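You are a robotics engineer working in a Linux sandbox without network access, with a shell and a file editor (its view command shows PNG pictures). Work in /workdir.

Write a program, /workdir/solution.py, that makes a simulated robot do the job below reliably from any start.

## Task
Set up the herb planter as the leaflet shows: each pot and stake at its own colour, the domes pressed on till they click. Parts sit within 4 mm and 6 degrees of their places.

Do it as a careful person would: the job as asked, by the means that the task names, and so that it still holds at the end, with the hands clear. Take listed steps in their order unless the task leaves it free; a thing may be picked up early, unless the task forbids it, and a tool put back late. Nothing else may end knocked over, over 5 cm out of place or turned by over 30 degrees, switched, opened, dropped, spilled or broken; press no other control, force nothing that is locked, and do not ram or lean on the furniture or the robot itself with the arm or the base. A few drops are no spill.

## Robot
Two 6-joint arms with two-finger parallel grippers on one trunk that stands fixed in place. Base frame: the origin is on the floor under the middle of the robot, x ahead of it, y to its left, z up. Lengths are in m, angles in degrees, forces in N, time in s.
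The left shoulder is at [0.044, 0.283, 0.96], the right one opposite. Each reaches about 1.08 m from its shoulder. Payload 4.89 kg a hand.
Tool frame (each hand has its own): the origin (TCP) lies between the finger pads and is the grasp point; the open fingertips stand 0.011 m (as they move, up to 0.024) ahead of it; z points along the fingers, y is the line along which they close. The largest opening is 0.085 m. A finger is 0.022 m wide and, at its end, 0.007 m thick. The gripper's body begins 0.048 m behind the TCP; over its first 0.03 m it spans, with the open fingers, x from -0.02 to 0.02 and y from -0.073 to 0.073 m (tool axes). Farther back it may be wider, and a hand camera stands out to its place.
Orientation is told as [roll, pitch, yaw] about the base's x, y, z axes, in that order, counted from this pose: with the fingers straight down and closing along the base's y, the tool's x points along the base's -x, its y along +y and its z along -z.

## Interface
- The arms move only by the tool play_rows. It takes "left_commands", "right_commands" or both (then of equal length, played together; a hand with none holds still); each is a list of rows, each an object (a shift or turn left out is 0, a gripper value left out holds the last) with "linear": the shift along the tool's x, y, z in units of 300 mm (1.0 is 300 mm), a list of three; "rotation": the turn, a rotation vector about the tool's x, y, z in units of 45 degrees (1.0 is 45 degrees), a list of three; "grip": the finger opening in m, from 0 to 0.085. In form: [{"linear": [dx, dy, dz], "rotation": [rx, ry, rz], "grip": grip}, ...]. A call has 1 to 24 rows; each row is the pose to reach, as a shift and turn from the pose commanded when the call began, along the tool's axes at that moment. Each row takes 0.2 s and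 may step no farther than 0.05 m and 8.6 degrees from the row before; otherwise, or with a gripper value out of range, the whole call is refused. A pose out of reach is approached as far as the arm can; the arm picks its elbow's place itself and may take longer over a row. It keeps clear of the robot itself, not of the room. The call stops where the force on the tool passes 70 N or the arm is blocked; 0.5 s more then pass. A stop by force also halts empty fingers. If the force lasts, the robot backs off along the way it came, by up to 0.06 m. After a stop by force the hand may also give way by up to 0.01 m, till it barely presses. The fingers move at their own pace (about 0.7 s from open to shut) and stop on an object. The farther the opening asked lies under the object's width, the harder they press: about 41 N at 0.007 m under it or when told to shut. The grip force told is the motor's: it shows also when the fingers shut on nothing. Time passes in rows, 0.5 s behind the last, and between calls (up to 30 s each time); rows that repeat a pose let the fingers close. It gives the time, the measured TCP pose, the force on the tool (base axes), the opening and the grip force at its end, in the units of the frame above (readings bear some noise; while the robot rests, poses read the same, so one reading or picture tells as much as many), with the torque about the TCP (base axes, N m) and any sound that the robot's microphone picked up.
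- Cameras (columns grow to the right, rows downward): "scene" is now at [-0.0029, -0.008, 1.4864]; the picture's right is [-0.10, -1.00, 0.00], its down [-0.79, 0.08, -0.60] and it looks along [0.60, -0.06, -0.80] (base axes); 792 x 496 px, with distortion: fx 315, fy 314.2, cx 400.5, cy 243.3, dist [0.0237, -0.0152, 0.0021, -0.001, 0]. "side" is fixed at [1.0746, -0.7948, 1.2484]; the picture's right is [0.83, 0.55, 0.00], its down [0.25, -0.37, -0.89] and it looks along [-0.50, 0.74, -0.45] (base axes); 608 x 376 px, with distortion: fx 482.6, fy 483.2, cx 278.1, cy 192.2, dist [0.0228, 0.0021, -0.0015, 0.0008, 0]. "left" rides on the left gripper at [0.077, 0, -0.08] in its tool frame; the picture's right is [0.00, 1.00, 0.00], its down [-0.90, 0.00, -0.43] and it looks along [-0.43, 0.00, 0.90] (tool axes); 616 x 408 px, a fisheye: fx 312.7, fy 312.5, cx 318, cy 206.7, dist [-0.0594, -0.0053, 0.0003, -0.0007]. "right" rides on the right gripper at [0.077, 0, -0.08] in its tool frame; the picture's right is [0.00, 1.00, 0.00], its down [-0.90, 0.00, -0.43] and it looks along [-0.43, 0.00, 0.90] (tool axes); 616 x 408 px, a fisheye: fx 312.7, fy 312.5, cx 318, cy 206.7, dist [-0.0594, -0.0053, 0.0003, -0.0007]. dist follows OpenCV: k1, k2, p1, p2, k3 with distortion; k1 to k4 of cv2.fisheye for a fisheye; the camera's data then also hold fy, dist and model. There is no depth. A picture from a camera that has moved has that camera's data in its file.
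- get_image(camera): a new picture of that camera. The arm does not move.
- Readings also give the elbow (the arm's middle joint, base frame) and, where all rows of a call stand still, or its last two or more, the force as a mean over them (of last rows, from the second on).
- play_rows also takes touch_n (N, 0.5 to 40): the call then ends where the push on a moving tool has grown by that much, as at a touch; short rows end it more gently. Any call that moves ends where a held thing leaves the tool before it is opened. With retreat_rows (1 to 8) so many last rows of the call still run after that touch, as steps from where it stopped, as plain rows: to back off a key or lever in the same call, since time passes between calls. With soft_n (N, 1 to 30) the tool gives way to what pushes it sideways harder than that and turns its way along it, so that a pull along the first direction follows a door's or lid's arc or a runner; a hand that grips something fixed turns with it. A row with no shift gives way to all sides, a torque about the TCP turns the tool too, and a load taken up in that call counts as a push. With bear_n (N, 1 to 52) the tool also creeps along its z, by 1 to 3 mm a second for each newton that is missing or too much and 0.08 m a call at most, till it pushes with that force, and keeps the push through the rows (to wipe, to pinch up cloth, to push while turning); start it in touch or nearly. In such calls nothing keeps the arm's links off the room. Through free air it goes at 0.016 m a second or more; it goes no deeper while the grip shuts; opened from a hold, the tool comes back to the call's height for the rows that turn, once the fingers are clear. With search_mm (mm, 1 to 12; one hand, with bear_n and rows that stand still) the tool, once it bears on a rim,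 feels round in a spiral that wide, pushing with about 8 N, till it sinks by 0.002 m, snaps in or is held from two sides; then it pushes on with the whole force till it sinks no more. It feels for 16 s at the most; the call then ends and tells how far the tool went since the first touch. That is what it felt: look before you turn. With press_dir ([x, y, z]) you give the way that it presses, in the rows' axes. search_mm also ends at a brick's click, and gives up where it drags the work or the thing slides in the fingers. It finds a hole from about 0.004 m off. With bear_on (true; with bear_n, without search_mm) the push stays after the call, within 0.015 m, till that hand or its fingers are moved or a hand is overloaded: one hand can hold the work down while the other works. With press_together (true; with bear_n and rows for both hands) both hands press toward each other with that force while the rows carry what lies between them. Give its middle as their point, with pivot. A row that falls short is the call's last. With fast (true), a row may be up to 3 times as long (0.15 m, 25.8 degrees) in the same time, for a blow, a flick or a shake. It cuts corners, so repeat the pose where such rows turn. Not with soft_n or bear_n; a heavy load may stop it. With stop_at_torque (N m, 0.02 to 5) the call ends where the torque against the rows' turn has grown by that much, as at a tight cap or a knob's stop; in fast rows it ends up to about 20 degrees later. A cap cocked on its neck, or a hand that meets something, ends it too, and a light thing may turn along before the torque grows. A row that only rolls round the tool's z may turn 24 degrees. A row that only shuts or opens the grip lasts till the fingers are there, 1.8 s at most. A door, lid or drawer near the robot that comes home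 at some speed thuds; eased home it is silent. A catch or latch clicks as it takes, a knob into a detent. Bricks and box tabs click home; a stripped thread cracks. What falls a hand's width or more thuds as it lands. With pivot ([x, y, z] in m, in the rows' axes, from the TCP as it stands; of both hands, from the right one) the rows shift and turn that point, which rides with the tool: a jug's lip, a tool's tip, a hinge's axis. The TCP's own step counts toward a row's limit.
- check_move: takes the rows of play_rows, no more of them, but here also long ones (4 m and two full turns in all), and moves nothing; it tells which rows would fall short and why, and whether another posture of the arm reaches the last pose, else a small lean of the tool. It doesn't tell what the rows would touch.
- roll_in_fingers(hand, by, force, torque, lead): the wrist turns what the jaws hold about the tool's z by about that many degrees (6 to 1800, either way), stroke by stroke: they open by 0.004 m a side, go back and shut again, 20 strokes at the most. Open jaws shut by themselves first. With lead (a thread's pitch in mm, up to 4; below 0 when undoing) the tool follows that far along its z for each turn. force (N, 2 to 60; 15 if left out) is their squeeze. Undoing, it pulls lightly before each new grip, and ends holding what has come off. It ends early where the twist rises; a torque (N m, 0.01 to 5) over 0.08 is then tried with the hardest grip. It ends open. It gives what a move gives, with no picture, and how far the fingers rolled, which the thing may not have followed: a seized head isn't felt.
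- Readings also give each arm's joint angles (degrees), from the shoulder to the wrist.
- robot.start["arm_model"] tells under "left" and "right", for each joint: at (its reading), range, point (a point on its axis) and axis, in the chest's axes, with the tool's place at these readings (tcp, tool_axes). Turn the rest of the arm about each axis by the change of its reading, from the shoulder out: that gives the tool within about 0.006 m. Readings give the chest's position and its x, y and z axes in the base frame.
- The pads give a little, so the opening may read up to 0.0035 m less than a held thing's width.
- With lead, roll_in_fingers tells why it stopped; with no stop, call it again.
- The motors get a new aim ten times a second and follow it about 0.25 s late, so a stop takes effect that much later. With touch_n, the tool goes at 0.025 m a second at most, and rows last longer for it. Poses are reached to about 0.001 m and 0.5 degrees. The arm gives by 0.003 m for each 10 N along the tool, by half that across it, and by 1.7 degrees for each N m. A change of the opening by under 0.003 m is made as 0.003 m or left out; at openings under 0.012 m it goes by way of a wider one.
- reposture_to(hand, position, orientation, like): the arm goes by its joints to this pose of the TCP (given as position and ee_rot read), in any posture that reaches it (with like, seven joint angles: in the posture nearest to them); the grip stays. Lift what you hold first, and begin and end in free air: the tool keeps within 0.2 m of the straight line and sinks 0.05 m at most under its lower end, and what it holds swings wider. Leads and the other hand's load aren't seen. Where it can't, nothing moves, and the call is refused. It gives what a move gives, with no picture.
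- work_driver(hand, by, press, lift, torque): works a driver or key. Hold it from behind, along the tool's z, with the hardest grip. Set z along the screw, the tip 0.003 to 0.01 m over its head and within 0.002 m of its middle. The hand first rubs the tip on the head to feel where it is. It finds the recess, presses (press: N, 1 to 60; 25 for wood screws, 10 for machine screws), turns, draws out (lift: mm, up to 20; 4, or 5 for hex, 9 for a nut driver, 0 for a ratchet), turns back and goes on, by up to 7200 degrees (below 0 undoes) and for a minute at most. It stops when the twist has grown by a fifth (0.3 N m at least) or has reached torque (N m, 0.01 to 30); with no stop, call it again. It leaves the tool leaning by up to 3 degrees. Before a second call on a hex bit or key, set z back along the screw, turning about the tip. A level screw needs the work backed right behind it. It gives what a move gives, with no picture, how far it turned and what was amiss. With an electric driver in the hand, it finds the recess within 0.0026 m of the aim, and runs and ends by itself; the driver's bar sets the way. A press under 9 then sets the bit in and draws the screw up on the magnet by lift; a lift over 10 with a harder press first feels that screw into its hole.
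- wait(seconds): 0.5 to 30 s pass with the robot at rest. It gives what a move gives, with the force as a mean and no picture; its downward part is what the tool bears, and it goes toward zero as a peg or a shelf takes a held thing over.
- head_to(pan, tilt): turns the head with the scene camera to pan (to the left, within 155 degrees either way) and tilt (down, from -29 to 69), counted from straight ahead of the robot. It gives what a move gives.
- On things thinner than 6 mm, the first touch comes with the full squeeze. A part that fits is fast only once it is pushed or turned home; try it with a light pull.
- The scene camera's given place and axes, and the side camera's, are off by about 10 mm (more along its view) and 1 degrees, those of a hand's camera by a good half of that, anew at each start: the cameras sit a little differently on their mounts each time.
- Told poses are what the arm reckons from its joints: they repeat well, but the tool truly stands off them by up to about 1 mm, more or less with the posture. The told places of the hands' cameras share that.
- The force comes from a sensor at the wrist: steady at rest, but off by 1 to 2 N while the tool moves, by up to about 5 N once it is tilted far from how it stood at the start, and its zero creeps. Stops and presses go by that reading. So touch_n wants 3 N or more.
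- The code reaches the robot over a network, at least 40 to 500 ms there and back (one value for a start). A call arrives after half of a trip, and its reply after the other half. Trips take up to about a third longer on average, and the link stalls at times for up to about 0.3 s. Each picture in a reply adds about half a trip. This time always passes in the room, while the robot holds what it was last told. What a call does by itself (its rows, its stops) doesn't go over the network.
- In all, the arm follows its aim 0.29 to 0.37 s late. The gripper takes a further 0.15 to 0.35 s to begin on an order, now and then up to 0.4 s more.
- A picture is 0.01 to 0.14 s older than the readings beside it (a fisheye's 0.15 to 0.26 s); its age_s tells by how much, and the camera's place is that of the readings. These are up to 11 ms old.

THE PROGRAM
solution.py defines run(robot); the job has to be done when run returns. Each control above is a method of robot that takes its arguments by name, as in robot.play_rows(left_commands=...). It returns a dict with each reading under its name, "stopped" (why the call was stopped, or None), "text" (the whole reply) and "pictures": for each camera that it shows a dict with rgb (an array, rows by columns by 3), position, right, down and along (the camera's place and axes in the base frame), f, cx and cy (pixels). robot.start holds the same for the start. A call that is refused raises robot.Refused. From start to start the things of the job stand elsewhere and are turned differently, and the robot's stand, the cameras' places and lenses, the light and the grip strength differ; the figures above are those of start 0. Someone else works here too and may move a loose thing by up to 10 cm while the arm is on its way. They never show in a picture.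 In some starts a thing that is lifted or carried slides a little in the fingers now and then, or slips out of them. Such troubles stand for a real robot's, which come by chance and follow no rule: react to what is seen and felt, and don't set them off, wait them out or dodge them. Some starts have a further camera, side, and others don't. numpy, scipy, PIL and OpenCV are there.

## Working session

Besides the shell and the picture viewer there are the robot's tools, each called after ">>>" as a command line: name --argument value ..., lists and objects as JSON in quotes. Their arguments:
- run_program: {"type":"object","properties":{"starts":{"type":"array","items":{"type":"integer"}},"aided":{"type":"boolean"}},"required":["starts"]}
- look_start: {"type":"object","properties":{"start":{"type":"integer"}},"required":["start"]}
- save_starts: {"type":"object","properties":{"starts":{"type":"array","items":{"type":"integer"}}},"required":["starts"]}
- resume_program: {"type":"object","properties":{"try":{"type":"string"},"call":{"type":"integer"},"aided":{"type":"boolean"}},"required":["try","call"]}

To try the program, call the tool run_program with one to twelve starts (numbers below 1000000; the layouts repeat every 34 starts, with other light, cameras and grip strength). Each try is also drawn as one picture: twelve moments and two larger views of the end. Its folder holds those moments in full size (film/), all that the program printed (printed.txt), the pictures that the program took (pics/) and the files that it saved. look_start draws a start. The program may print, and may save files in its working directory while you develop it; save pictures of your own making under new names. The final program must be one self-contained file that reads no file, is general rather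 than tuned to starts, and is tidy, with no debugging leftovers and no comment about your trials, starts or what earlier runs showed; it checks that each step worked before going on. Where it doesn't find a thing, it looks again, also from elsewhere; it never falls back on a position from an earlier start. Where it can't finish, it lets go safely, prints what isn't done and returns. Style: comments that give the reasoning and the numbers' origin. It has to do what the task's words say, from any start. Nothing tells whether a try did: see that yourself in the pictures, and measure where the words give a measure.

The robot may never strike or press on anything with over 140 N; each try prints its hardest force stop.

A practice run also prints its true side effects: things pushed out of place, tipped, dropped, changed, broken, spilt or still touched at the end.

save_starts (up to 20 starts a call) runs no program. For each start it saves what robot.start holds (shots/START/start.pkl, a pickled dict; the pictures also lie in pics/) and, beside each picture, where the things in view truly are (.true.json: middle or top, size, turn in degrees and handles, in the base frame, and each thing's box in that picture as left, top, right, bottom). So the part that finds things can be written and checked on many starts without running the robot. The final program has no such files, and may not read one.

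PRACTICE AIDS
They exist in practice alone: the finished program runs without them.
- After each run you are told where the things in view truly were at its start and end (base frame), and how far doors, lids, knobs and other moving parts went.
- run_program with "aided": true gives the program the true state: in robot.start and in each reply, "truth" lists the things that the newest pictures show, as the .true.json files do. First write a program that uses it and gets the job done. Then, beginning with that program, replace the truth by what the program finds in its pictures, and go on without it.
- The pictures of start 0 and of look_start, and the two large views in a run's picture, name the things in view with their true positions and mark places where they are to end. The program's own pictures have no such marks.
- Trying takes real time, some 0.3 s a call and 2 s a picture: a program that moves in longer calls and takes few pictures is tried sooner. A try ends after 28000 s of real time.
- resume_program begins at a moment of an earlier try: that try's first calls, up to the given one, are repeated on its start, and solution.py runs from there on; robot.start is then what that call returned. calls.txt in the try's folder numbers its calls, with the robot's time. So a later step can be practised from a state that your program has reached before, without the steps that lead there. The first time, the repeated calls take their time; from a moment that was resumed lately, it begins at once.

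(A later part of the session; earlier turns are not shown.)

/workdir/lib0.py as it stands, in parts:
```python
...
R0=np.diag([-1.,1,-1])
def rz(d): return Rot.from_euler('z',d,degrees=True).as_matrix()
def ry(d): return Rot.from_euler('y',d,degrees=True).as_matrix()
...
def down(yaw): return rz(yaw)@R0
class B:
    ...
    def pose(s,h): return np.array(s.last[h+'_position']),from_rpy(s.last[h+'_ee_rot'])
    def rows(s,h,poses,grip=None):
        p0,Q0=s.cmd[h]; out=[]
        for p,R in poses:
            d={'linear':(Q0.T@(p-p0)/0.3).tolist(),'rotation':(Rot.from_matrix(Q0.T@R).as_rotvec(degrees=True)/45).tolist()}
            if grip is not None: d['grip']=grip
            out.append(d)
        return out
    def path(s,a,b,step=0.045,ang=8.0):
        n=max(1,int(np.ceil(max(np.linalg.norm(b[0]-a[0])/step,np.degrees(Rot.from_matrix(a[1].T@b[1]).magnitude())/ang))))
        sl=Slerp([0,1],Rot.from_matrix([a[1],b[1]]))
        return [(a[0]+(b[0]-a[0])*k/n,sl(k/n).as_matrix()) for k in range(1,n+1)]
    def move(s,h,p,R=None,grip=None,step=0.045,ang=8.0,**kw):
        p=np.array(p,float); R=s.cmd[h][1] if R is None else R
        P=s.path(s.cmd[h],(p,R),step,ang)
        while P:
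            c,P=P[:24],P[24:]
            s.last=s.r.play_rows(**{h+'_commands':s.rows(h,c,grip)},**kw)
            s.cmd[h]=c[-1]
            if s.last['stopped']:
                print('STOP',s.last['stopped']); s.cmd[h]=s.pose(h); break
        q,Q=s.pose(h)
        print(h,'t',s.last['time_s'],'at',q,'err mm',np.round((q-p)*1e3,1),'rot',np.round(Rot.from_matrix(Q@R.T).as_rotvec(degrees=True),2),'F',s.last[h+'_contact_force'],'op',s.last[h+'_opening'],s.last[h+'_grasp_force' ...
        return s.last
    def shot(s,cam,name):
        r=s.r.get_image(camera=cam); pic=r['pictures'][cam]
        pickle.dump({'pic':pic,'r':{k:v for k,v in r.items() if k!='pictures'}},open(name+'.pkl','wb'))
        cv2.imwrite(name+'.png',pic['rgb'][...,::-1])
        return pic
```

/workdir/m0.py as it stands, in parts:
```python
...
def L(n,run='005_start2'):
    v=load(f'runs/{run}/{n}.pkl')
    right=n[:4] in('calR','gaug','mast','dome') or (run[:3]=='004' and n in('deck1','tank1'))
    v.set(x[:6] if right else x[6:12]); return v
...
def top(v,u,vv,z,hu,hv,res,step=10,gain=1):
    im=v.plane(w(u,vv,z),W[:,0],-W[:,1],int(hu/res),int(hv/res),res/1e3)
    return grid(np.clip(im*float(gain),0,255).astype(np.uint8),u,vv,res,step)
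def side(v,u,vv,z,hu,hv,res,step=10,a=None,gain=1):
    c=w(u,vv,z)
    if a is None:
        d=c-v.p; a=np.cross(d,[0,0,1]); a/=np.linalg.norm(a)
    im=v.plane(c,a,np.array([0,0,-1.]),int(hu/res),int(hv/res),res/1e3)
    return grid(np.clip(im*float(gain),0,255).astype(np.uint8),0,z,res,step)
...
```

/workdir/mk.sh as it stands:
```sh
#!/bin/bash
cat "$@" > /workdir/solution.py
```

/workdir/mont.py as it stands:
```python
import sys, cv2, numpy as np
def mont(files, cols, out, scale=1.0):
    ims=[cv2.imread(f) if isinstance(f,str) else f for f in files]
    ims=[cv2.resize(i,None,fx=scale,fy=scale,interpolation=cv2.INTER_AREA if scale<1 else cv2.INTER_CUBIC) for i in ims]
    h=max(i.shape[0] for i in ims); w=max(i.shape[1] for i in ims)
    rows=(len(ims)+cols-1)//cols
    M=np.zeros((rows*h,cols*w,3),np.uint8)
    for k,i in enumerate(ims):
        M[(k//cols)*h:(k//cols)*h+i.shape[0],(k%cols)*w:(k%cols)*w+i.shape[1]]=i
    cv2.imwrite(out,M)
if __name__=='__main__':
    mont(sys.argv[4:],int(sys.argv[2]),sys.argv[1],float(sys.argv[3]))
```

View /workdir/v/a.png

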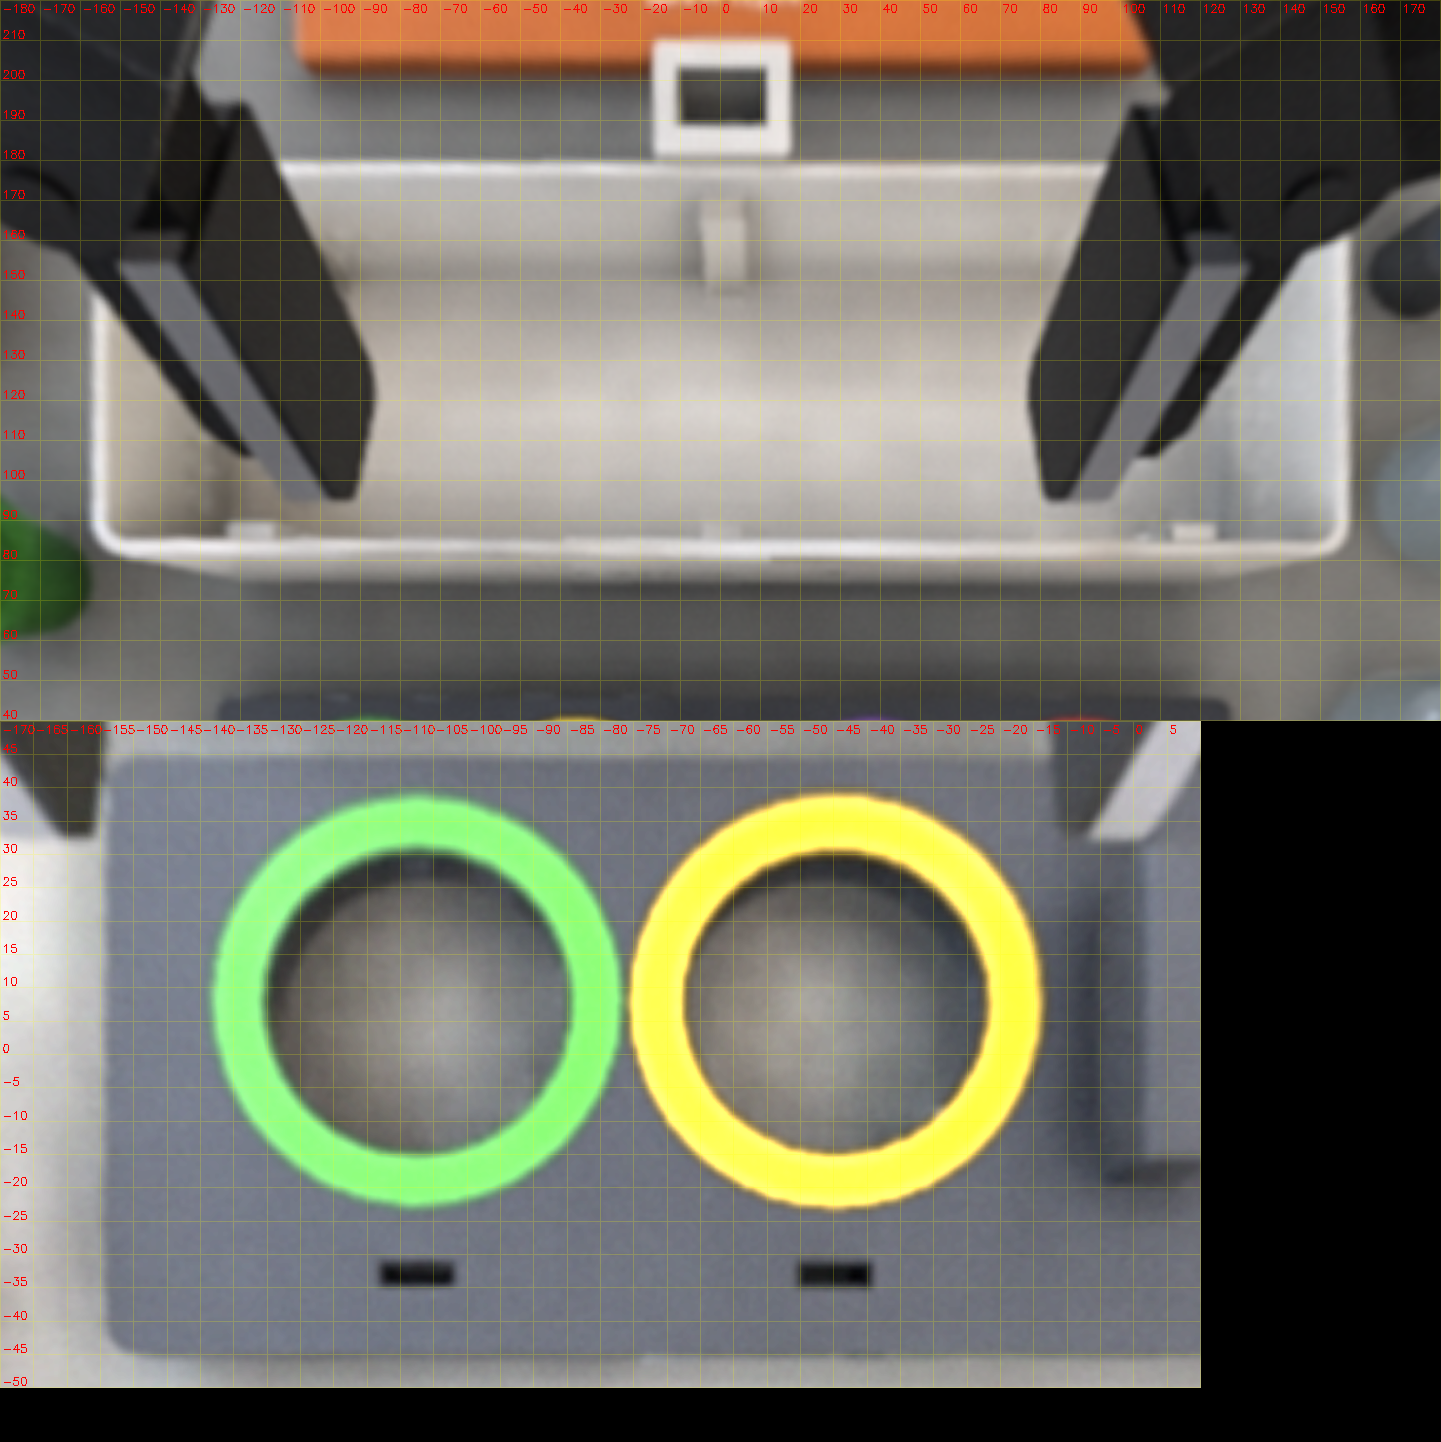

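```bash
cd /workdir; cat > t3.py <<'EOF'
from m0 import *
ims=[top(L('sock0'),0,190,820,32,32,.125,5),top(L('calR10'),130,-18,769,32,32,.125,5,2),top(L('calL0'),-140,100,816,32,32,.125,5),
 top(L('calR0'),0,8,787,32,32,.125,5,2.5),top(L('lamp1'),0,312,785,32,32,.125,5),top(L('lamp1'),0,280,763,40,40,.15625,5),
 side(L('pot2'),-305,-8,785,40,40,.15625,5),side(L('dome3'),316,-35,775,32,32,.125,5),side(L('gauge2'),222.5,182,795,50,50,.195,5,gain=1.5)]
mont(ims,3,'v/a.png')
EOF
python3 t3.py
```

```text
(no output)
```

View /workdir/v/a.png

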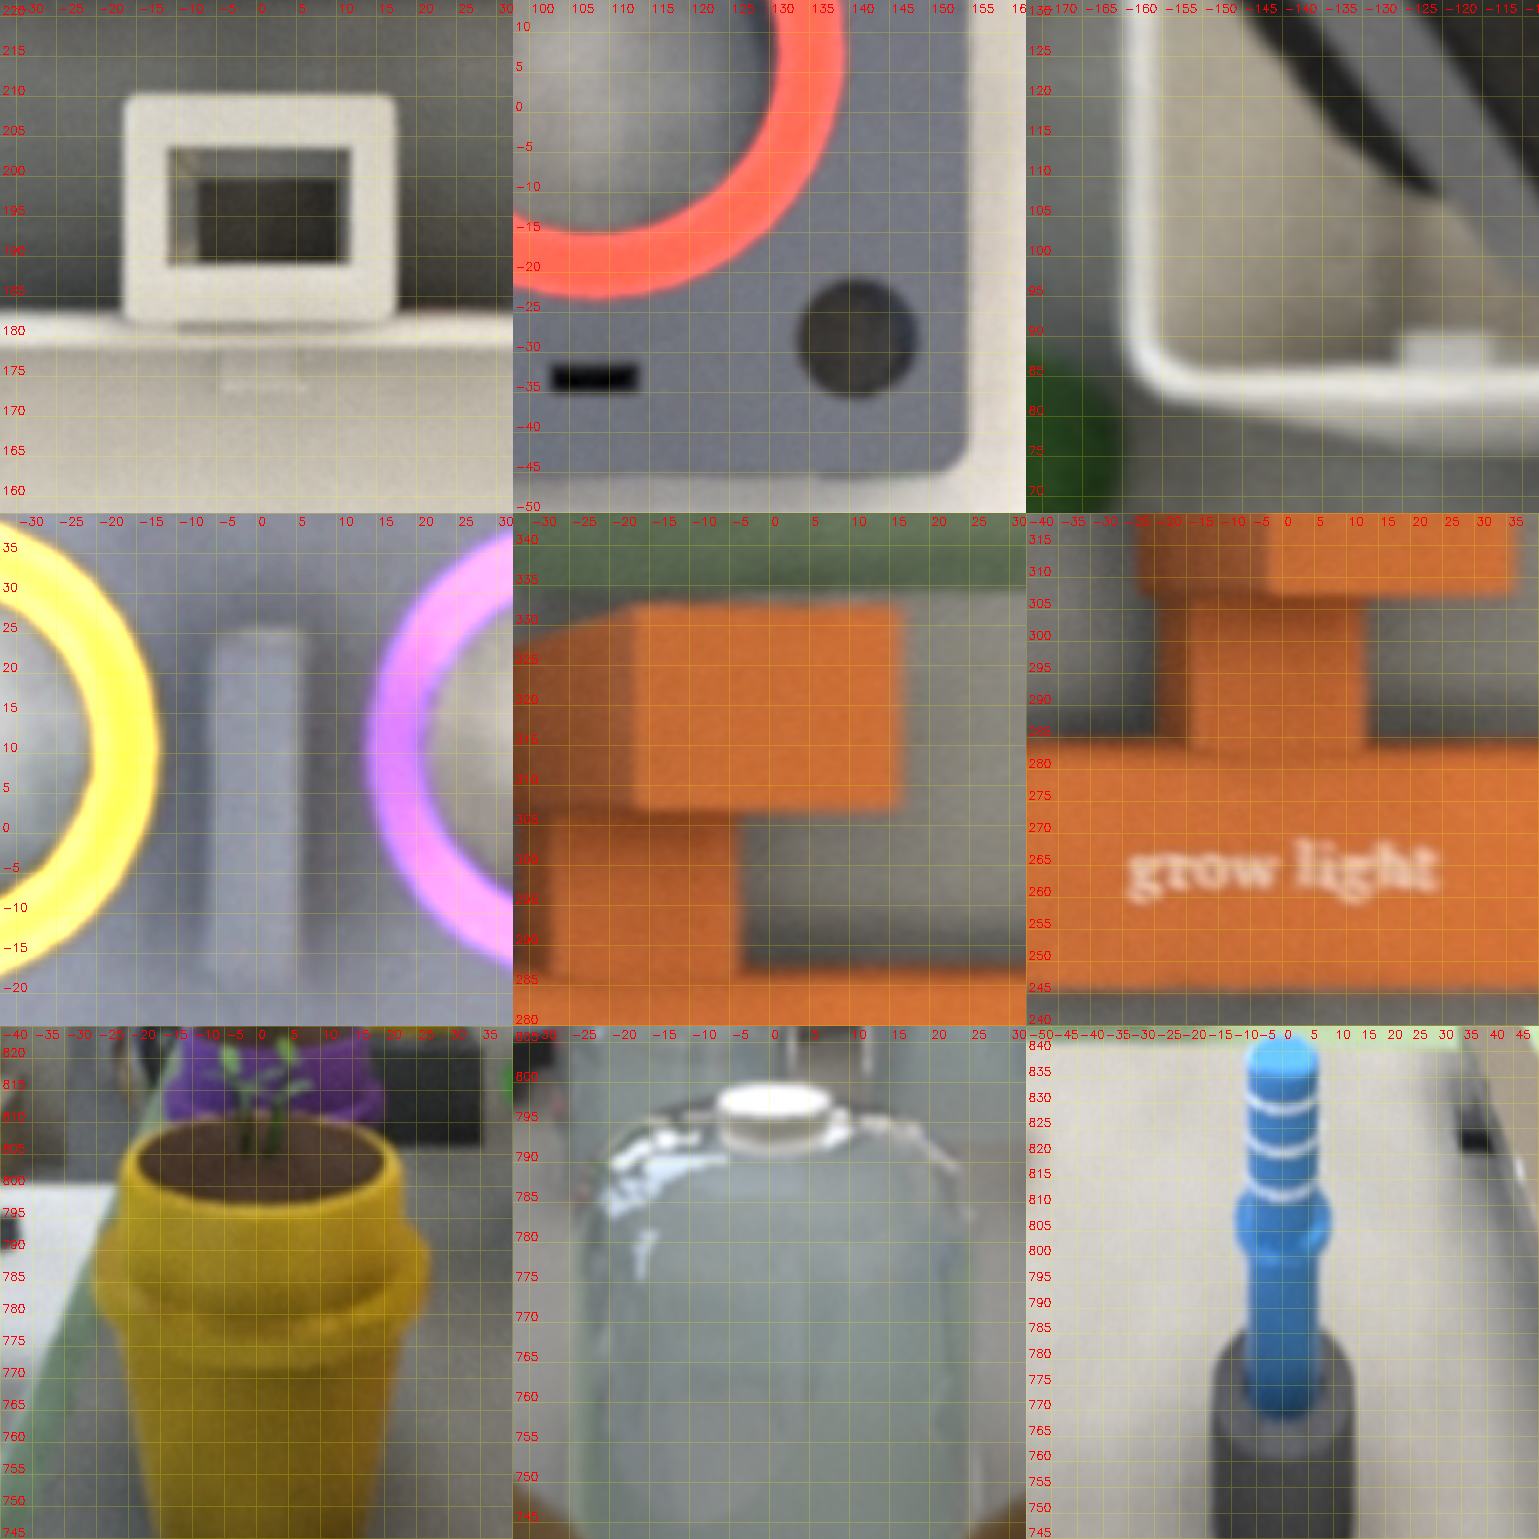

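```bash
cd /workdir; cat > lib1.py <<'EOF'
O=np.array([0.575,-0.125,0]); W=rz(-45)
def w(u,v,z): return O+W@np.array([u,v,z])/1e3
def uvz(p): return np.round(W.T@(np.array(p)-O)*1e3,1)
def ext(o): return 11+np.sqrt(57.5**2-(37-(85-o)/2)**2)-44
class X(B):
    def rep(s,h,tag,name=None):
        r=s.last; t=''
        if name and 'truth' in r:
            c=[x for x in r['truth'] if name in x['name']]
            if c:
                x=min(c,key=lambda x:np.linalg.norm(np.array(x['centre'])-r[h+'_position'])); t=f"| {uvz(x['centre'])} y{x['yaw']} t{x['tilt']} {x['foot_top_z']}"
        extra=[l for l in r['text'].split('\n') if not l.startswith(('time_s','left_','right_','chest','head','left joints','right joints'))]
        print(f"{r['time_s']:.1f} {tag} {uvz(r[h+'_position'])} cmdz {s.cmd[h][0][2]*1e3:.1f} F{r[h+'_contact_force']} op {r[h+'_opening']*1e3:.1f} g{r[h+'_grasp_force']} {t} {extra if extra else ''}")
    def go(s,h,p,R=None,grip=None,step=0.045,hold=0,**kw):
        p=np.array(p,float); R=s.cmd[h][1] if R is None else R
        P=s.path(s.cmd[h],(p,R),step,8.0); P+=[P[-1]]*hold
        while P:
            c,P=P[:24],P[24:]
            s.last=s.r.play_rows(**{h+'_commands':s.rows(h,c,grip)},**kw)
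            s.cmd[h]=c[-1]
            if s.last['stopped'] or 'bear_n' in kw:
                s.cmd[h]=s.pose(h); break
    def fix(s,h):
        s.last=s.r.wait(seconds=0.5); p,R=s.cmd[h]; s.cmd[h]=s.pose(h); s.go(h,p,R,hold=2)
    def grip(s,h,g):
        s.go(h,s.cmd[h][0],grip=g/1e3)
    def over(s,h,p,R,top=0.95,grip=None):
        a=s.cmd[h][0]; s.go(h,[a[0],a[1],max(top,a[2])]); s.go(h,[p[0],p[1],top],R,grip); s.go(h,p); s.fix(h)
EOF
cat > e3.py <<'EOF'
def run(robot):
    b=X(robot); h='left'
    b.go('right',[0.55,-0.5,1.1],down(0))
    R=down(45)
    b.over(h,w(0.3,4,830),R,grip=0.04); b.rep(h,'above','deck')
    b.go(h,w(0.3,4,771.5+24),step=.02); b.rep(h,'at','deck')
    b.grip(h,0); b.rep(h,'grip','deck')
    b.go(h,w(0.3,4,890),step=.02); b.rep(h,'lift','deck')
    b.go(h,w(0.3,136,890),step=.03); b.go(h,w(0.3,136,860),step=.02); b.fix(h); b.rep(h,'over','deck'); b.shot(h,'deckheld')
    b.go(h,w(0.3,136,825),step=.002,touch_n=5); b.rep(h,'touch','deck')
    b.last=robot.wait(seconds=0.5); b.rep(h,'wait','deck')
    b.go(h,b.cmd[h][0],hold=6,bear_n=20); b.rep(h,'bear','deck')
    b.grip(h,35); b.rep(h,'open','deck')
    b.go(h,w(0,136,930)); b.rep(h,'up','deck'); b.shot(h,'deckin')
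    R=down(-45)
    for nm,u,v,U in(('basil',-222,82,-108),('cress',-212,-34,108),('dill',-305,-8,-45),('thyme',-303,73,45)):
        b.over(h,w(u,v,860),R,grip=0.064); b.shot(h,nm+'0')
        b.go(h,w(u,v,792+22),step=.02,touch_n=8); b.rep(h,'at',nm+' s'+'eed')
        b.grip(h,41 if nm!='thyme' else 0); b.rep(h,'grip',nm+' seed')
        b.over(h,w(U+.3,140,900),R); b.rep(h,'over',nm+' seed'); b.shot(h,nm+'1')
        b.go(h,w(U+.3,140,850),step=.02)
        b.go(h,w(U+.3,140,825),step=.002,touch_n=4); b.rep(h,'touch',nm+' seed')
        b.grip(h,56); b.go(h,w(U+.3,140,930)); b.rep(h,'up',nm+' seed')
    b.go(h,w(-200,200,1050)); h='right'
    for k,(u,v,U) in enumerate(((235,110,-108),(316,-35,-45),(305,81,45),(219,28,108))):
        R=down(-45 if k!=0 else -30)
        b.over(h,w(u,v,850),R,grip=0.066); b.shot(h,f'dome{k}0')
        b.go(h,w(u,v,768+21),step=.02,touch_n=8); b.rep(h,'at','dome')
        b.grip(h,47 if k<3 else 0); b.rep(h,'grip','dome')
        b.over(h,w(U+.3,140,900),down(-45)); b.rep(h,'over','dome'); b.shot(h,f'dome{k}1')
        b.go(h,w(U+.3,140,872),step=.02)
        b.go(h,w(U+.3,140,840),step=.002,touch_n=4); b.rep(h,'touch','dome')
        if k%2==0:
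            for j in range(10):
                b.go(h,b.cmd[h][0]-[0,0,.0015],hold=1); b.rep(h,'push','dome')
                if b.last[h+'_contact_force'][2]>35: break
            b.go(h,b.pose(h)[0]+[0,0,0],hold=1); b.rep(h,'relax','dome')
            b.grip(h,62); b.go(h,w(U+.3,140,930)); b.rep(h,'up','dome')
        else:
            b.grip(h,62); b.go(h,w(U+.3,140,905)); b.rep(h,'up','dome'); b.grip(h,0)
            b.go(h,w(U+.3,140,870),step=.002,touch_n=4); b.rep(h,'touch','dome')
            b.go(h,b.cmd[h][0],hold=14,bear_n=45); b.rep(h,'bear','dome')
            b.go(h,w(U+.3,140,930)); b.rep(h,'up','dome')
    b.go(h,w(0,60,980),down(45),grip=.085); b.shot(h,'domesin')
EOF
./mk.sh lib0.py kin.py lib1.py e3.py
```

```text
(no output)
```

>>> run_program --starts '[2]' --aided true

```text
start 2: the program ran to its end; ended at 327 s after 197 calls; force stops 0; side effects: none; picture: runs/006_start2/film.png
truly, at the start (base frame, m): pot deck middle [0.575, -0.125, 0.773], turned -45.0 degrees; basil seedling pot middle [0.476, 0.09, 0.786], turned -45.0 degrees; basil stake middle [0.577, 0.245, 0.779], turned -45.0 degrees; dill seedling pot middle [0.354, 0.085, 0.786], turned -45.0 degrees; dill stake middle [0.509, 0.177, 0.779], turned -45.0 degrees; thyme seedling pot middle [0.412, 0.141, 0.786], turned -45.0 degrees; thyme stake middle [0.611, 0.278, 0.779], turned -45.0 degrees; cress seedling pot middle [0.401, 0.001, 0.786], turned 76.0 degrees; cress stake middle [0.543, 0.211, 0.779], turned -45.0 degrees; water gauge middle [0.861, -0.154, 0.795], turned -45.0 degrees; lamp mast middle [0.947, -0.17, 0.766], turned -45.0 degrees; grow lamp middle [0.779, 0.079, 0.768], turned -45.0 degrees; clear dome middle [0.819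, -0.214, 0.774], turned 53.0 degrees; clear dome middle [0.774, -0.373, 0.774], turned 120.0 degrees; clear dome middle [0.848, -0.283, 0.774], turned -45.0 degrees; clear dome middle [0.75, -0.26, 0.774], turned 32.0 degrees
truly, at the end (base frame, m): pot deck middle [0.669, -0.032, 0.821], turned -45.0 degrees; basil seedling pot middle [0.599, 0.05, 0.816], turned -45.0 degrees; basil stake middle [0.577, 0.245, 0.779], turned -45.0 degrees; dill seedling pot middle [0.432, 0.03, 0.786], turned -17.0 degrees; dill stake middle [0.509, 0.177, 0.779], turned -45.0 degrees; thyme seedling pot middle [0.707, -0.058, 0.816], turned -45.0 degrees; thyme stake middle [0.611, 0.279, 0.779], turned -45.0 degrees; cress seedling pot middle [0.751, -0.103, 0.816], turned 77.0 degrees; cress stake middle [0.543, 0.211, 0.779], turned -45.0 degrees; water gauge middle [0.861, -0.154, 0.795], turned -45.0 degrees; lamp mast middle [0.948, -0.17, 0.766], turned -45.0 degrees; grow lamp middle [0.779, 0.079, 0.768], turned -45.0 degrees; clear dome middle [0.599, 0.051, 0.846], turned 38.0 degrees; clear dome middle [0.643, 0.005, 0.84], turned 119.0 degrees; clear dome middle [0.707, -0.057, 0.846], turned -45.0 degrees; clear dome middle [0.751, -0.103, 0.845], turned 32.0 degrees
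5, -0.7, 8.5] op 50.8 g12.1 | [ 46.  140.7 846. ] y-45.0 t0 [0.822, 0.869] 
272.0 push [ 45.7 140.8 859.9] cmdz 854.6 F[-2.6, -1.2, 11.8] op 50.8 g12.6 | [ 46.  140.7 846. ] y-45.0 t0 [0.822, 0.869] 
273.4 push [ 45.8 140.9 858. ] cmdz 853.1 F[-2.4, -1.9, 11.0] op 50.8 g12.2 | [ 46.  140.7 846. ] y-45.0 t0 [0.822, 0.869] 
274.8 push [ 45.6 140.8 857.6] cmdz 851.6 F[-0.6, -1.8, 11.6] op 50.8 g12.8 | [ 45.3 141.4 846. ] y-45.0 t0 [0.822, 0.869] 
276.2 push [ 45.5 140.7 855.7] cmdz 850.1 F[-0.2, -1.6, 12.0] op 50.8 g12.7 | [ 45.3 141.4 846. ] y-45.0 t0 [0.822, 0.869] 
277.5 push [ 45.7 140.9 853.5] cmdz 848.6 F[-1.8, -1.7, 11.0] op 50.8 g12.2 | [ 45.3 141.4 846. ] y-45.0 t0 [0.822, 0.869] 
278.9 push [ 45.5 140.7 853. ] cmdz 847.1 F[-0.3, -1.4, 11.8] op 50.8 g12.4 | [ 45.3 141.4 846. ] y-45.0 t0 [0.822, 0.869] 
280.3 push [ 45.8 140.7 851.6] cmdz 845.6 F[0.0, -0.9, 11.9] op 50.8 g12.8 | [ 46.  140.7 846. ] y-45.0 t0 [0.822, 0.869] 
281.7 relax [ 45.5 140.7 851.7] cmdz 851.6 F[-0.5, 0.0, 1.2] op 50.8 g11.7 | [ 44.5 140.7 846. ] y-45.0 t0 [0.822, 0.869] 
284.6 up [ 44.8 140.5 929.8] cmdz 930.0 F[-0.3, -0.8, -0.5] op 62.1 g0.2 | [ 44.5 140.7 846. ] y-45.0 t0 [0.822, 0.869] 
296.0 at [218.6  28.6 788.5] cmdz 789.0 F[-0.2, -0.4, 0.1] op 66.0 g0.0 | [219.2  28.3 774. ] y32.0 t0 [0.751, 0.798] 
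298.5 grip [218.8  28.4 789.3] cmdz 789.0 F[-0.5, -0.7, 2.9] op 47.6 g41.3 | [219.2  28.3 775. ] y32.0 t0 [0.751, 0.798] 
306.3 over [108.1 139.5 900.2] cmdz 900.0 F[-0.5, -0.5, -0.2] op 47.6 g41.5 | [108.2 139.3 885. ] y32.0 t0 [0.862, 0.909] 
310.6 touch [108.  139.4 860.1] cmdz 860.1 F[-0.2, -0.2, 0.6] op 50.8 g42.4 | [108.2 139.3 846. ] y32.0 t0 [0.822, 0.869] ["stopped in row 9 (right hand): the force on the tool changed by as much as was asked; the commanded pose now lies on the row's line, as far along as the tool got"]
313.4 up [108.1 139.8 905.1] cmdz 905.0 F[-0.5, -0.3, -0.6] op 62.8 g0.1 | [108.2 139.3 846. ] y32.0 t0 [0.822, 0.869] 
317.9 touch [108.2 140.3 893.6] cmdz 893.6 F[0.0, -0.3, 0.9] op 0.0 g33.1 | [108.2 139.3 846. ] y32.0 t0 [0.822, 0.869] ["stopped in row 8 (right hand): the force on the tool changed by as much as was asked; the commanded pose now lies on the row's line, as far along as the tool got"]
321.8 bear [108.3 140.8 891.9] cmdz 891.9 F[-8.7, -2.0, 45.0] op 0.0 g33.4 | [108.2 140.7 845. ] y32.0 t0 [0.821, 0.868] ['heard: snap']
323.0 up [108.5 139.7 905.5] cmdz 930.0 F[0.0, 0.0, -0.9] op 0.0 g34.6 | [108.9 140.  845. ] y32.0 t0 [0.821, 0.868]
```

```bash
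cd /workdir; sed 's/the force on the tool changed by.*got/TOUCH/' runs/006_start2/printed.txt | cut -c1-230 | head -64; cd runs/006_start2; python3 ../../mont.py ../../v/a.png 3 0.85 deckheld.png deckin.png basil1.png dill0.png dill1.png dome00.png dome01.png dome11.png domesin.png
```

```text
12.2 above [-3.000e-01  4.000e+00  8.297e+02] cmdz 830.0 F[0.8, -0.2, -0.1] op 40.5 g0.1 | [  0.   0. 773.] y-45.0 t0 [0.759, 0.787] 
13.6 at [-1.000e-01  3.900e+00  7.959e+02] cmdz 795.5 F[0.2, -0.1, 0.5] op 40.5 g0.1 | [  0.   0. 773.] y-45.0 t0 [0.759, 0.787] 
15.5 grip [-2.000e-01  3.900e+00  7.958e+02] cmdz 795.5 F[-0.4, -0.4, 0.1] op 12.0 g42.4 | [-7.00e-01 -7.00e-01  7.73e+02] y-45.0 t0 [0.759, 0.787] 
17.5 lift [-1.000e-01  4.000e+00  8.903e+02] cmdz 890.0 F[0.3, -0.6, -2.8] op 12.0 g42.5 | [-7.00e-01 -7.00e-01  8.67e+02] y-45.0 t0 [0.853, 0.882] 
23.7 over [1.000e-01 1.357e+02 8.595e+02] cmdz 860.0 F[0.0, -0.8, -2.5] op 12.0 g42.5 | [-7.000e-01  1.308e+02  8.370e+02] y-45.0 t0 [0.821, 0.852] 
27.2 touch [4.000e-01 1.357e+02 8.438e+02] cmdz 843.8 F[0.0, -1.0, 0.3] op 12.0 g43.2 | [  0.  131.5 821. ] y-45.0 t0 [0.807, 0.835] ["stopped in row 11 (left hand): TOUCH"]
28.5 wait [6.000e-01 1.358e+02 8.440e+02] cmdz 843.8 F[-0.8, -0.5, 0.0] op 12.0 g42.7 | [  0.  131.5 821. ] y-45.0 t0 [0.807, 0.835] 
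30.9 bear [5.000e-01 1.357e+02 8.438e+02] cmdz 843.8 F[-1.4, 1.3, 18.5] op 12.0 g42.6 | [  0.  131.5 821. ] y-45.0 t0 [0.807, 0.835] 
33.5 open [4.000e-01 1.356e+02 8.438e+02] cmdz 843.8 F[-0.3, -0.5, -0.6] op 35.2 g0.0 | [  0.  131.5 821. ] y-45.0 t0 [0.807, 0.835] 
34.8 up [-3.000e-01  1.362e+02  9.198e+02] cmdz 930.0 F[-0.1, 0.4, -0.6] op 35.2 g0.0 | [  0.  131.5 821. ] y-45.0 t0 [0.807, 0.835] 
47.3 at [-222.2   82.   813.6] cmdz 814.0 F[0.7, 0.1, 0.1] op 64.4 g0.0 | [-222.   82.  786.] y-45.0 t0 [0.751, 0.821] 
48.9 grip [-222.2   82.   813.8] cmdz 814.0 F[0.8, 0.0, 0.2] op 43.9 g20.3 | [-222.   82.  786.] y-45.0 t0 [0.751, 0.821] 
56.5 over [-107.8  140.4  899.8] cmdz 900.0 F[0.2, -0.4, 0.2] op 43.9 g19.9 | [-107.5  140.   872. ] y-45.0 t0 [0.837, 0.907] 
60.4 touch [-107.9  140.   843.7] cmdz 843.7 F[-0.6, 0.1, 0.5] op 43.9 g20.8 | [-107.5  140.   816. ] y-45.0 t0 [0.781, 0.851] ["stopped in row 6 (left hand): TOUCH"]
63.4 up [-107.5  140.   929.8] cmdz 930.0 F[0.3, -0.6, -0.9] op 55.7 g0.1 | [-107.5  140.   816. ] y-45.0 t0 [0.781, 0.851] 
74.0 at [-211.6  -34.6  813.4] cmdz 814.0 F[0.5, 0.4, 0.0] op 63.7 g0.1 | [-212.1  -33.9  786. ] y76.0 t0 [0.751, 0.821] 
75.8 grip [-211.6  -34.6  813.5] cmdz 814.0 F[0.3, 0.2, -0.1] op 43.2 g19.9 | [-211.4  -34.6  786. ] y76.0 t0 [0.751, 0.821] 
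84.5 over [108.9 139.9 899.9] cmdz 900.0 F[-0.1, 0.3, -1.0] op 43.2 g20.5 | [108.9 140.  872. ] y77.0 t0 [0.837, 0.907] 
88.5 touch [109.1 140.1 843.8] cmdz 843.8 F[0.4, 0.6, 0.4] op 43.2 g20.5 | [108.9 140.  816. ] y77.0 t0 [0.781, 0.851] ["stopped in row 6 (left hand): TOUCH"]
91.6 up [108.3 140.1 930.1] cmdz 930.0 F[0.6, -0.4, -0.2] op 56.4 g0.2 | [108.9 140.  816. ] y77.0 t0 [0.781, 0.851] 
103.3 at [-305.    -7.6  814.1] cmdz 814.0 F[0.2, 0.4, 1.1] op 64.4 g0.0 | [-210.7    8.5  786. ] y-17.0 t0 [0.751, 0.821] 
104.8 grip [-305.    -7.6  814.1] cmdz 814.0 F[0.5, 0.4, 0.9] op 41.2 g0.0 | [-210.7    8.5  786. ] y-17.0 t0 [0.751, 0.821] 
113.2 over [-44.7 140.4 899.7] cmdz 900.0 F[0.5, -0.5, 0.5] op 41.2 g0.0 | [-210.7    8.5  786. ] y-17.0 t0 [0.751, 0.821] 
117.8 touch [-44.3 140.  839.6] cmdz 839.6 F[0.3, -0.2, 0.5] op 41.2 g0.3 | [-210.7    8.5  786. ] y-17.0 t0 [0.751, 0.821] ["stopped in row 9 (left hand): TOUCH"]
120.9 up [-45.2 139.4 929.7] cmdz 930.0 F[0.7, 0.0, -0.5] op 56.4 g0.1 | [-210.7    8.5  786. ] y-17.0 t0 [0.751, 0.821] 
131.8 at [-303.4   73.5  813.5] cmdz 814.0 F[0.1, 0.1, -0.4] op 64.4 g0.0 | [-303.3   72.8  786. ] y-45.0 t0 [0.751, 0.821] 
134.3 grip [-303.4   73.5  813.7] cmdz 814.0 F[-0.1, 0.0, -0.3] op 43.9 g43.1 | [-304.1   73.5  786. ] y-45.0 t0 [0.751, 0.821] 
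142.9 over [ 45.7 140.2 900.5] cmdz 900.0 F[0.3, 0.2, -0.5] op 43.9 g42.7 | [ 45.3 140.  873. ] y-45.0 t0 [0.837, 0.908] 
146.9 touch [ 45.3 139.8 844. ] cmdz 844.0 F[0.6, -0.1, 1.0] op 43.9 g42.3 | [ 45.3 140.  816. ] y-45.0 t0 [0.781, 0.851] ["stopped in row 6 (left hand): TOUCH"]
149.9 up [ 44.8 140.6 929.9] cmdz 930.0 F[0.6, 0.4, -0.5] op 56.4 g0.1 | [ 45.3 140.  816. ] y-45.0 t0 [0.781, 0.851] 
166.6 at [235.  109.8 788.6] cmdz 789.0 F[-0.4, -0.6, 0.1] op 66.5 g0.2 | [235.5 109.6 774. ] y53.0 t0 [0.751, 0.798] 
168.2 grip [235.  109.8 788.8] cmdz 789.0 F[-0.4, -0.4, 0.6] op 49.7 g8.1 | [234.8 110.3 775. ] y53.0 t0 [0.751, 0.798] 
176.7 over [-107.9  139.7  900. ] cmdz 900.0 F[0.1, -0.2, -0.2] op 49.7 g8.2 | [-108.2  139.3  886. ] y38.0 t1 [0.862, 0.909] 
181.1 touch [-108.   139.7  860.1] cmdz 860.1 F[-0.5, -0.5, 1.5] op 50.8 g11.5 | [-108.2  139.3  846. ] y38.0 t0 [0.822, 0.87] ["stopped in row 9 (right hand): TOUCH"]
182.4 push [-108.   139.7  860. ] cmdz 858.6 F[-0.4, -0.7, 3.3] op 50.8 g12.2 | [-108.2  139.3  846. ] y38.0 t0 [0.822, 0.87] 
183.8 push [-108.   139.9  859.9] cmdz 857.1 F[-0.8, -1.0, 7.0] op 50.8 g11.8 | [-107.5  140.   846. ] y38.0 t0 [0.822, 0.869] 
185.2 push [-107.9  140.   859.9] cmdz 855.6 F[-1.3, -1.6, 9.2] op 50.8 g11.8 | [-107.5  140.   846. ] y38.0 t0 [0.822, 0.869] 
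186.5 push [-107.8  140.4  859.7] cmdz 854.1 F[-2.3, -2.3, 12.8] op 50.8 g12.5 | [-107.5  140.   846. ] y38.0 t0 [0.822, 0.869] 
187.9 push [-107.6  140.5  857.1] cmdz 852.6 F[-0.7, -0.9, 9.7] op 50.4 g12.4 | [-107.5  140.   846. ] y38.0 t0 [0.822, 0.869] 
189.3 push [-107.9  140.4  856.4] cmdz 851.1 F[0.5, -1.3, 11.4] op 50.4 g12.4 | [-108.2  140.7  846. ] y38.0 t0 [0.822, 0.869] 
190.7 push [-107.8  140.3  854.4] cmdz 849.6 F[-0.7, 0.3, 11.4] op 50.4 g12.2 | [-107.5  140.   846. ] y38.0 t0 [0.822, 0.869] 
192.0 push [-108.1  140.4  853.9] cmdz 848.1 F[0.4, -1.1, 11.8] op 50.4 g11.9 | [-108.2  140.7  846. ] y38.0 t0 [0.822, 0.869] 
193.4 push [-107.8  140.5  851.7] cmdz 846.6 F[-0.8, -1.5, 10.9] op 50.4 g12.0 | [-108.2  140.7  846. ] y38.0 t0 [0.822, 0.869] 
194.8 push [-108.   140.3  850.8] cmdz 845.1 F[0.4, -0.1, 12.0] op 50.4 g13.2 | [-107.5  140.   846. ] y38.0 t0 [0.822, 0.869] 
196.2 relax [-108.   140.2  850.8] cmdz 850.8 F[0.0, -0.6, 1.2] op 50.4 g12.0 | [-107.5  140.   846. ] y38.0 t0 [0.822, 0.87] 
199.1 up [-108.   140.2  929.9] cmdz 930.0 F[-0.4, -0.4, -0.1] op 62.1 g0.0 | [-107.5  140.   846. ] y38.0 t0 [0.822, 0.869] 
211.7 at [315.4 -35.1 788.9] cmdz 789.0 F[-0.2, -0.3, 0.1] op 66.0 g0.1 | [316.1 -34.6 774. ] y120.0 t0 [0.751, 0.798] 
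213.3 grip [315.5 -34.9 789.2] cmdz 789.0 F[0.0, -0.6, 0.6] op 49.9 g10.4 | [316.1 -34.6 774. ] y120.0 t0 [0.751, 0.798] 
222.1 over [-44.4 140.3 899.4] cmdz 900.0 F[0.2, -0.1, 0.3] op 49.9 g10.1 | [-43.8 140.  885. ] y120.0 t0 [0.861, 0.908] 
227.1 touch [-44.5 139.6 855.1] cmdz 855.1 F[-0.3, -0.2, 1.4] op 49.9 g10.3 | [-43.8 140.  840. ] y120.0 t0 [0.817, 0.864] ["stopped in row 12 (right hand): TOUCH"]
230.1 up [-45.  139.9 905.3] cmdz 905.0 F[-0.3, -0.4, -0.2] op 62.3 g0.1 | [-43.8 140.  840. ] y120.0 t0 [0.817, 0.864] 
235.1 touch [-45.  140.1 887.9] cmdz 887.9 F[-0.2, -0.2, 1.1] op 0.0 g33.0 | [-43.8 140.  840. ] y119.0 t0 [0.817, 0.864] ["stopped in row 11 (right hand): TOUCH"]
239.1 bear [-45.5 140.2 884.4] cmdz 884.4 F[-10.5, -6.0, 44.5] op 0.0 g32.7 | [-43.8 140.  839. ] y119.0 t0 [0.815, 0.862] 
240.5 up [-43.8 140.1 907.3] cmdz 930.0 F[-0.1, -0.2, -0.3] op 0.0 g34.4 | [-43.8 140.  840. ] y119.0 t0 [0.817, 0.864] 
252.5 at [305.2  81.  789.1] cmdz 789.0 F[-0.1, -0.1, 0.2] op 66.0 g0.1 | [305.5  82.  774. ] y-45.0 t0 [0.751, 0.798] 
254.1 grip [305.2  81.  789.3] cmdz 789.0 F[-0.1, -0.2, 0.8] op 49.9 g9.5 | [304.8  81.3 775. ] y-45.0 t0 [0.751, 0.798] 
262.2 over [ 45.4 139.4 899.7] cmdz 900.0 F[-0.2, -0.5, -0.1] op 49.9 g8.8 | [ 45.3 140.  885. ] y-45.0 t0 [0.861, 0.909] 
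266.6 touch [ 45.3 140.4 860.6] cmdz 860.6 F[0.2, -0.4, 0.6] op 50.8 g12.4 | [ 45.3 140.  846. ] y-45.0 t0 [0.822, 0.869] ["stopped in row 9 (right hand): TOUCH"]
267.9 push [ 45.4 140.4 860.6] cmdz 859.1 F[-0.1, -0.4, 2.8] op 50.8 g11.6 | [ 45.3 140.  846. ] y-45.0 t0 [0.822, 0.869] 
269.3 push [ 45.4 140.6 860.5] cmdz 857.6 F[-0.7, -0.6, 6.5] op 50.8 g12.7 | [ 46.  140.7 846. ] y-45.0 t0 [0.822, 0.869] 
270.7 push [ 45.3 140.6 860.4] cmdz 856.1 F[-1.5, -0.7, 8.5] op 50.8 g12.1 | [ 46.  140.7 846. ] y-45.0 t0 [0.822, 0.869] 
272.0 push [ 45.7 140.8 859.9] cmdz 854.6 F[-2.6, -1.2, 11.8] op 50.8 g12.6 | [ 46.  140.7 846. ] y-45.0 t0 [0.822, 0.869] 
273.4 push [ 45.8 140.9 858. ] cmdz 853.1 F[-2.4, -1.9, 11.0] op 50.8 g12.2 | [ 46.  140.7 846. ] y-45.0 t0 [0.822, 0.869] 
274.8 push [ 45.6 140.8 857.6] cmdz 851.6 F[-0.6, -1.8, 11.6] op 50.8 g12.8 | [ 45.3 141.4 846. ] y-45.0 t0 [0.822, 0.869] 
```

View /workdir/v/a.png

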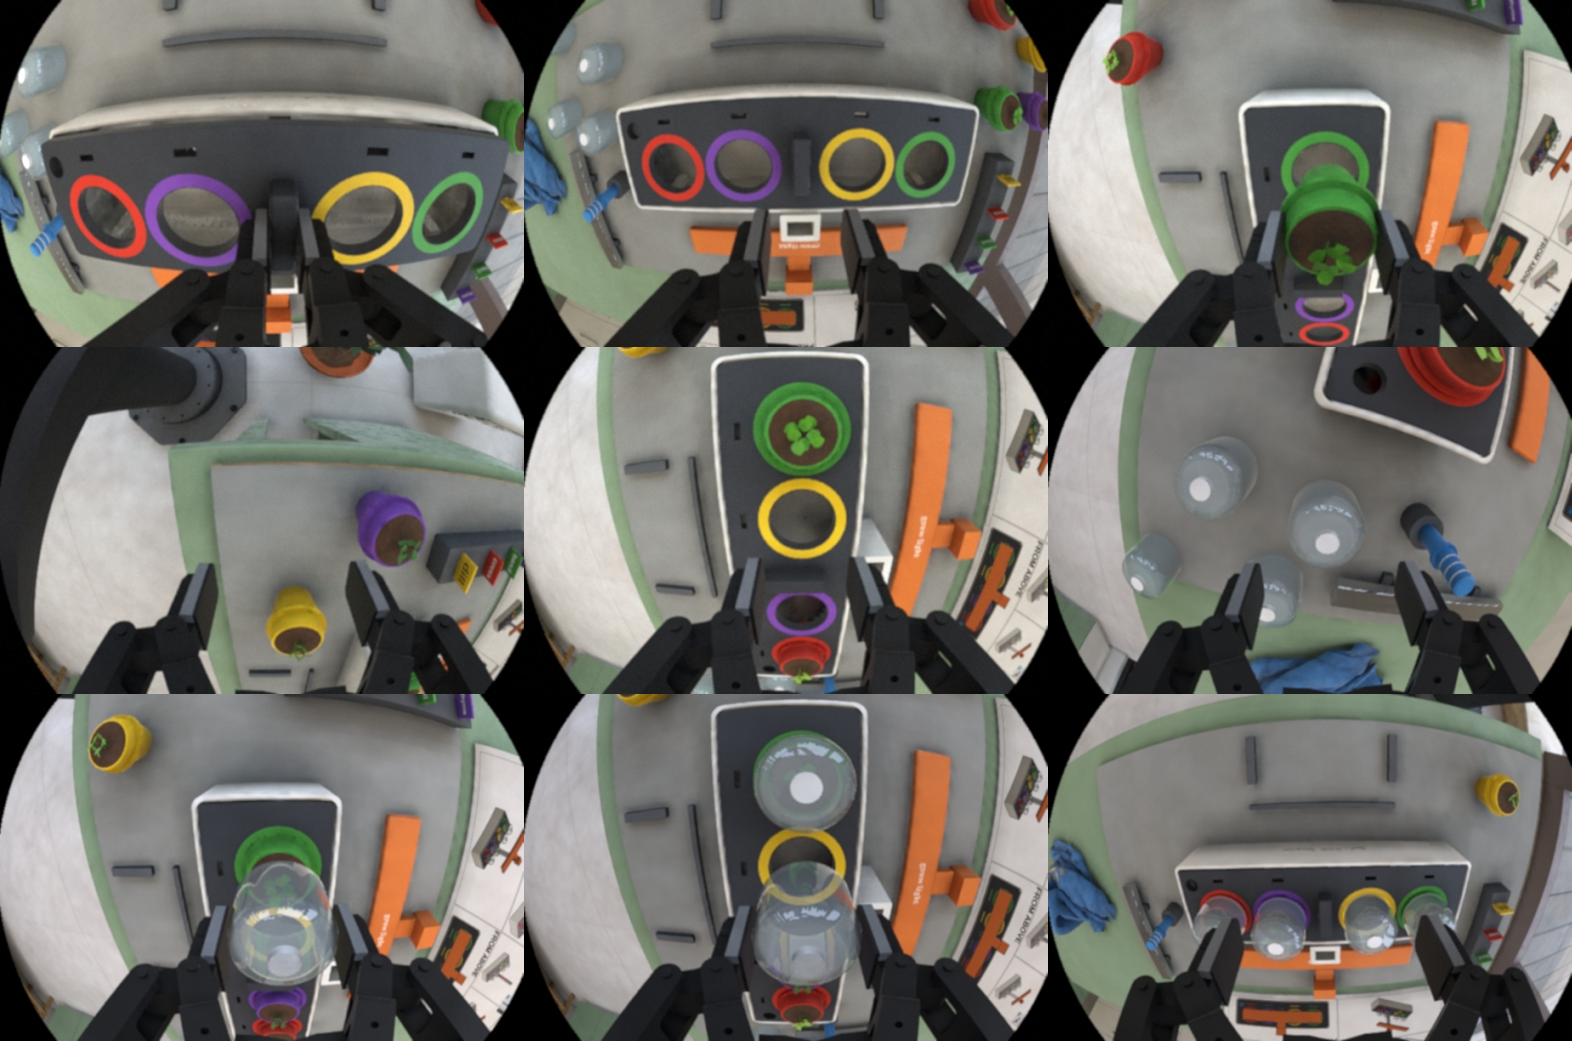

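```bash
cd /workdir; tail -3 runs/006_start2/calls.txt; sed -i 's/^O=np.array/np.set_printoptions(suppress=True)\nO=np.array/' lib1.py; cat > e4.py <<'EOF'
def run(robot):
    b=X(robot)
    b.go('right',w(300,-100,1050),down(0)); h='left'
    R=down(-45)
    for nm,v,U in(('basil',263.4,-108),('cress',215.4,108)):
        b.over(h,w(-260,v,860),R,grip=0.02); b.shot(h,nm+'0')
        b.go(h,w(-260,v,819),step=.02); b.rep(h,'at',nm+' stake')
        b.grip(h,0); b.rep(h,'grip',nm+' stake')
        b.go(h,w(-260,v,865),step=.01); b.rep(h,'lift',nm+' stake')
        b.over(h,w(U+.3,99,892),R); b.rep(h,'over',nm+' stake'); b.shot(h,nm+'1')
        if U>0:
            b.go('right',w(U,-60,900),rz(45)@ry(-45)@R0); b.fix('right'); b.shot('right','watch0')
        b.go(h,w(U+.3,99,845),step=.002,touch_n=4); b.rep(h,'touch',nm+' stake')
        if U>0: b.shot('right','watch1')
        b.go(h,b.cmd[h][0],hold=6,bear_n=12,search_mm=3); b.rep(h,'search',nm+' stake')
        if U>0: b.shot('right','watch2')
        b.grip(h,9); b.rep(h,'open',nm+' stake'); b.go(h,b.cmd[h][0]+[0,0,.07],step=.02); b.cmd[h]=b.pose(h); b.rep(h,'up',nm+' stake')
    b.go('right',w(300,-100,1050),down(0))
    b.go(h,w(0,60,1000),down(-45)); b.fix(h)
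    b.go('right',w(0,-190,990),rz(45)@ry(-60)@R0); b.fix('right')
    for k,(yaw,g) in enumerate(((-45,64),(45,64),(45,3),(45,85))):
        b.go(h,w(0,60,1000),down(yaw),grip=g/1e3); b.fix(h); b.shot('right',f'hand{k}'); print(b.last['left_position'],b.last['left_ee_rot'],b.last['left_opening'])
    b.go(h,w(-250,200,1050),down(0)); b.go('right',w(200,-50,1000),down(0)); h='right'
    R=down(-65)
    b.over(h,w(222.4,182,900),R,grip=0.03); b.shot(h,'gauge0')
    b.go(h,w(222.4,182,851),step=.02); b.grip(h,0); b.rep(h,'grip','gauge')
    b.go(h,w(222.4,182,890),step=.01); b.rep(h,'lift','gauge')
    b.over(h,w(141.3,104,923),R,top=.98); b.rep(h,'over','gauge'); b.shot(h,'gauge1')
    b.go(h,w(141.3,104,850),step=.003,touch_n=4); b.rep(h,'touch','gauge')
    b.go(h,b.cmd[h][0],hold=6,bear_n=12,search_mm=3); b.rep(h,'search','gauge')
    b.grip(h,22); b.go(h,b.cmd[h][0]+[0,0,.07],step=.02); b.cmd[h]=b.pose(h); b.rep(h,'up','gauge')
    b.go(h,w(300,120,950),down(45)); b.fix(h); b.rep(h,'end'); print(b.last['right_joint angles'])
EOF
./mk.sh lib0.py kin.py lib1.py e4.py
```

```text
195 323.0 s play_rows
196 326.4 s play_rows
197 326.7 s get_image
```

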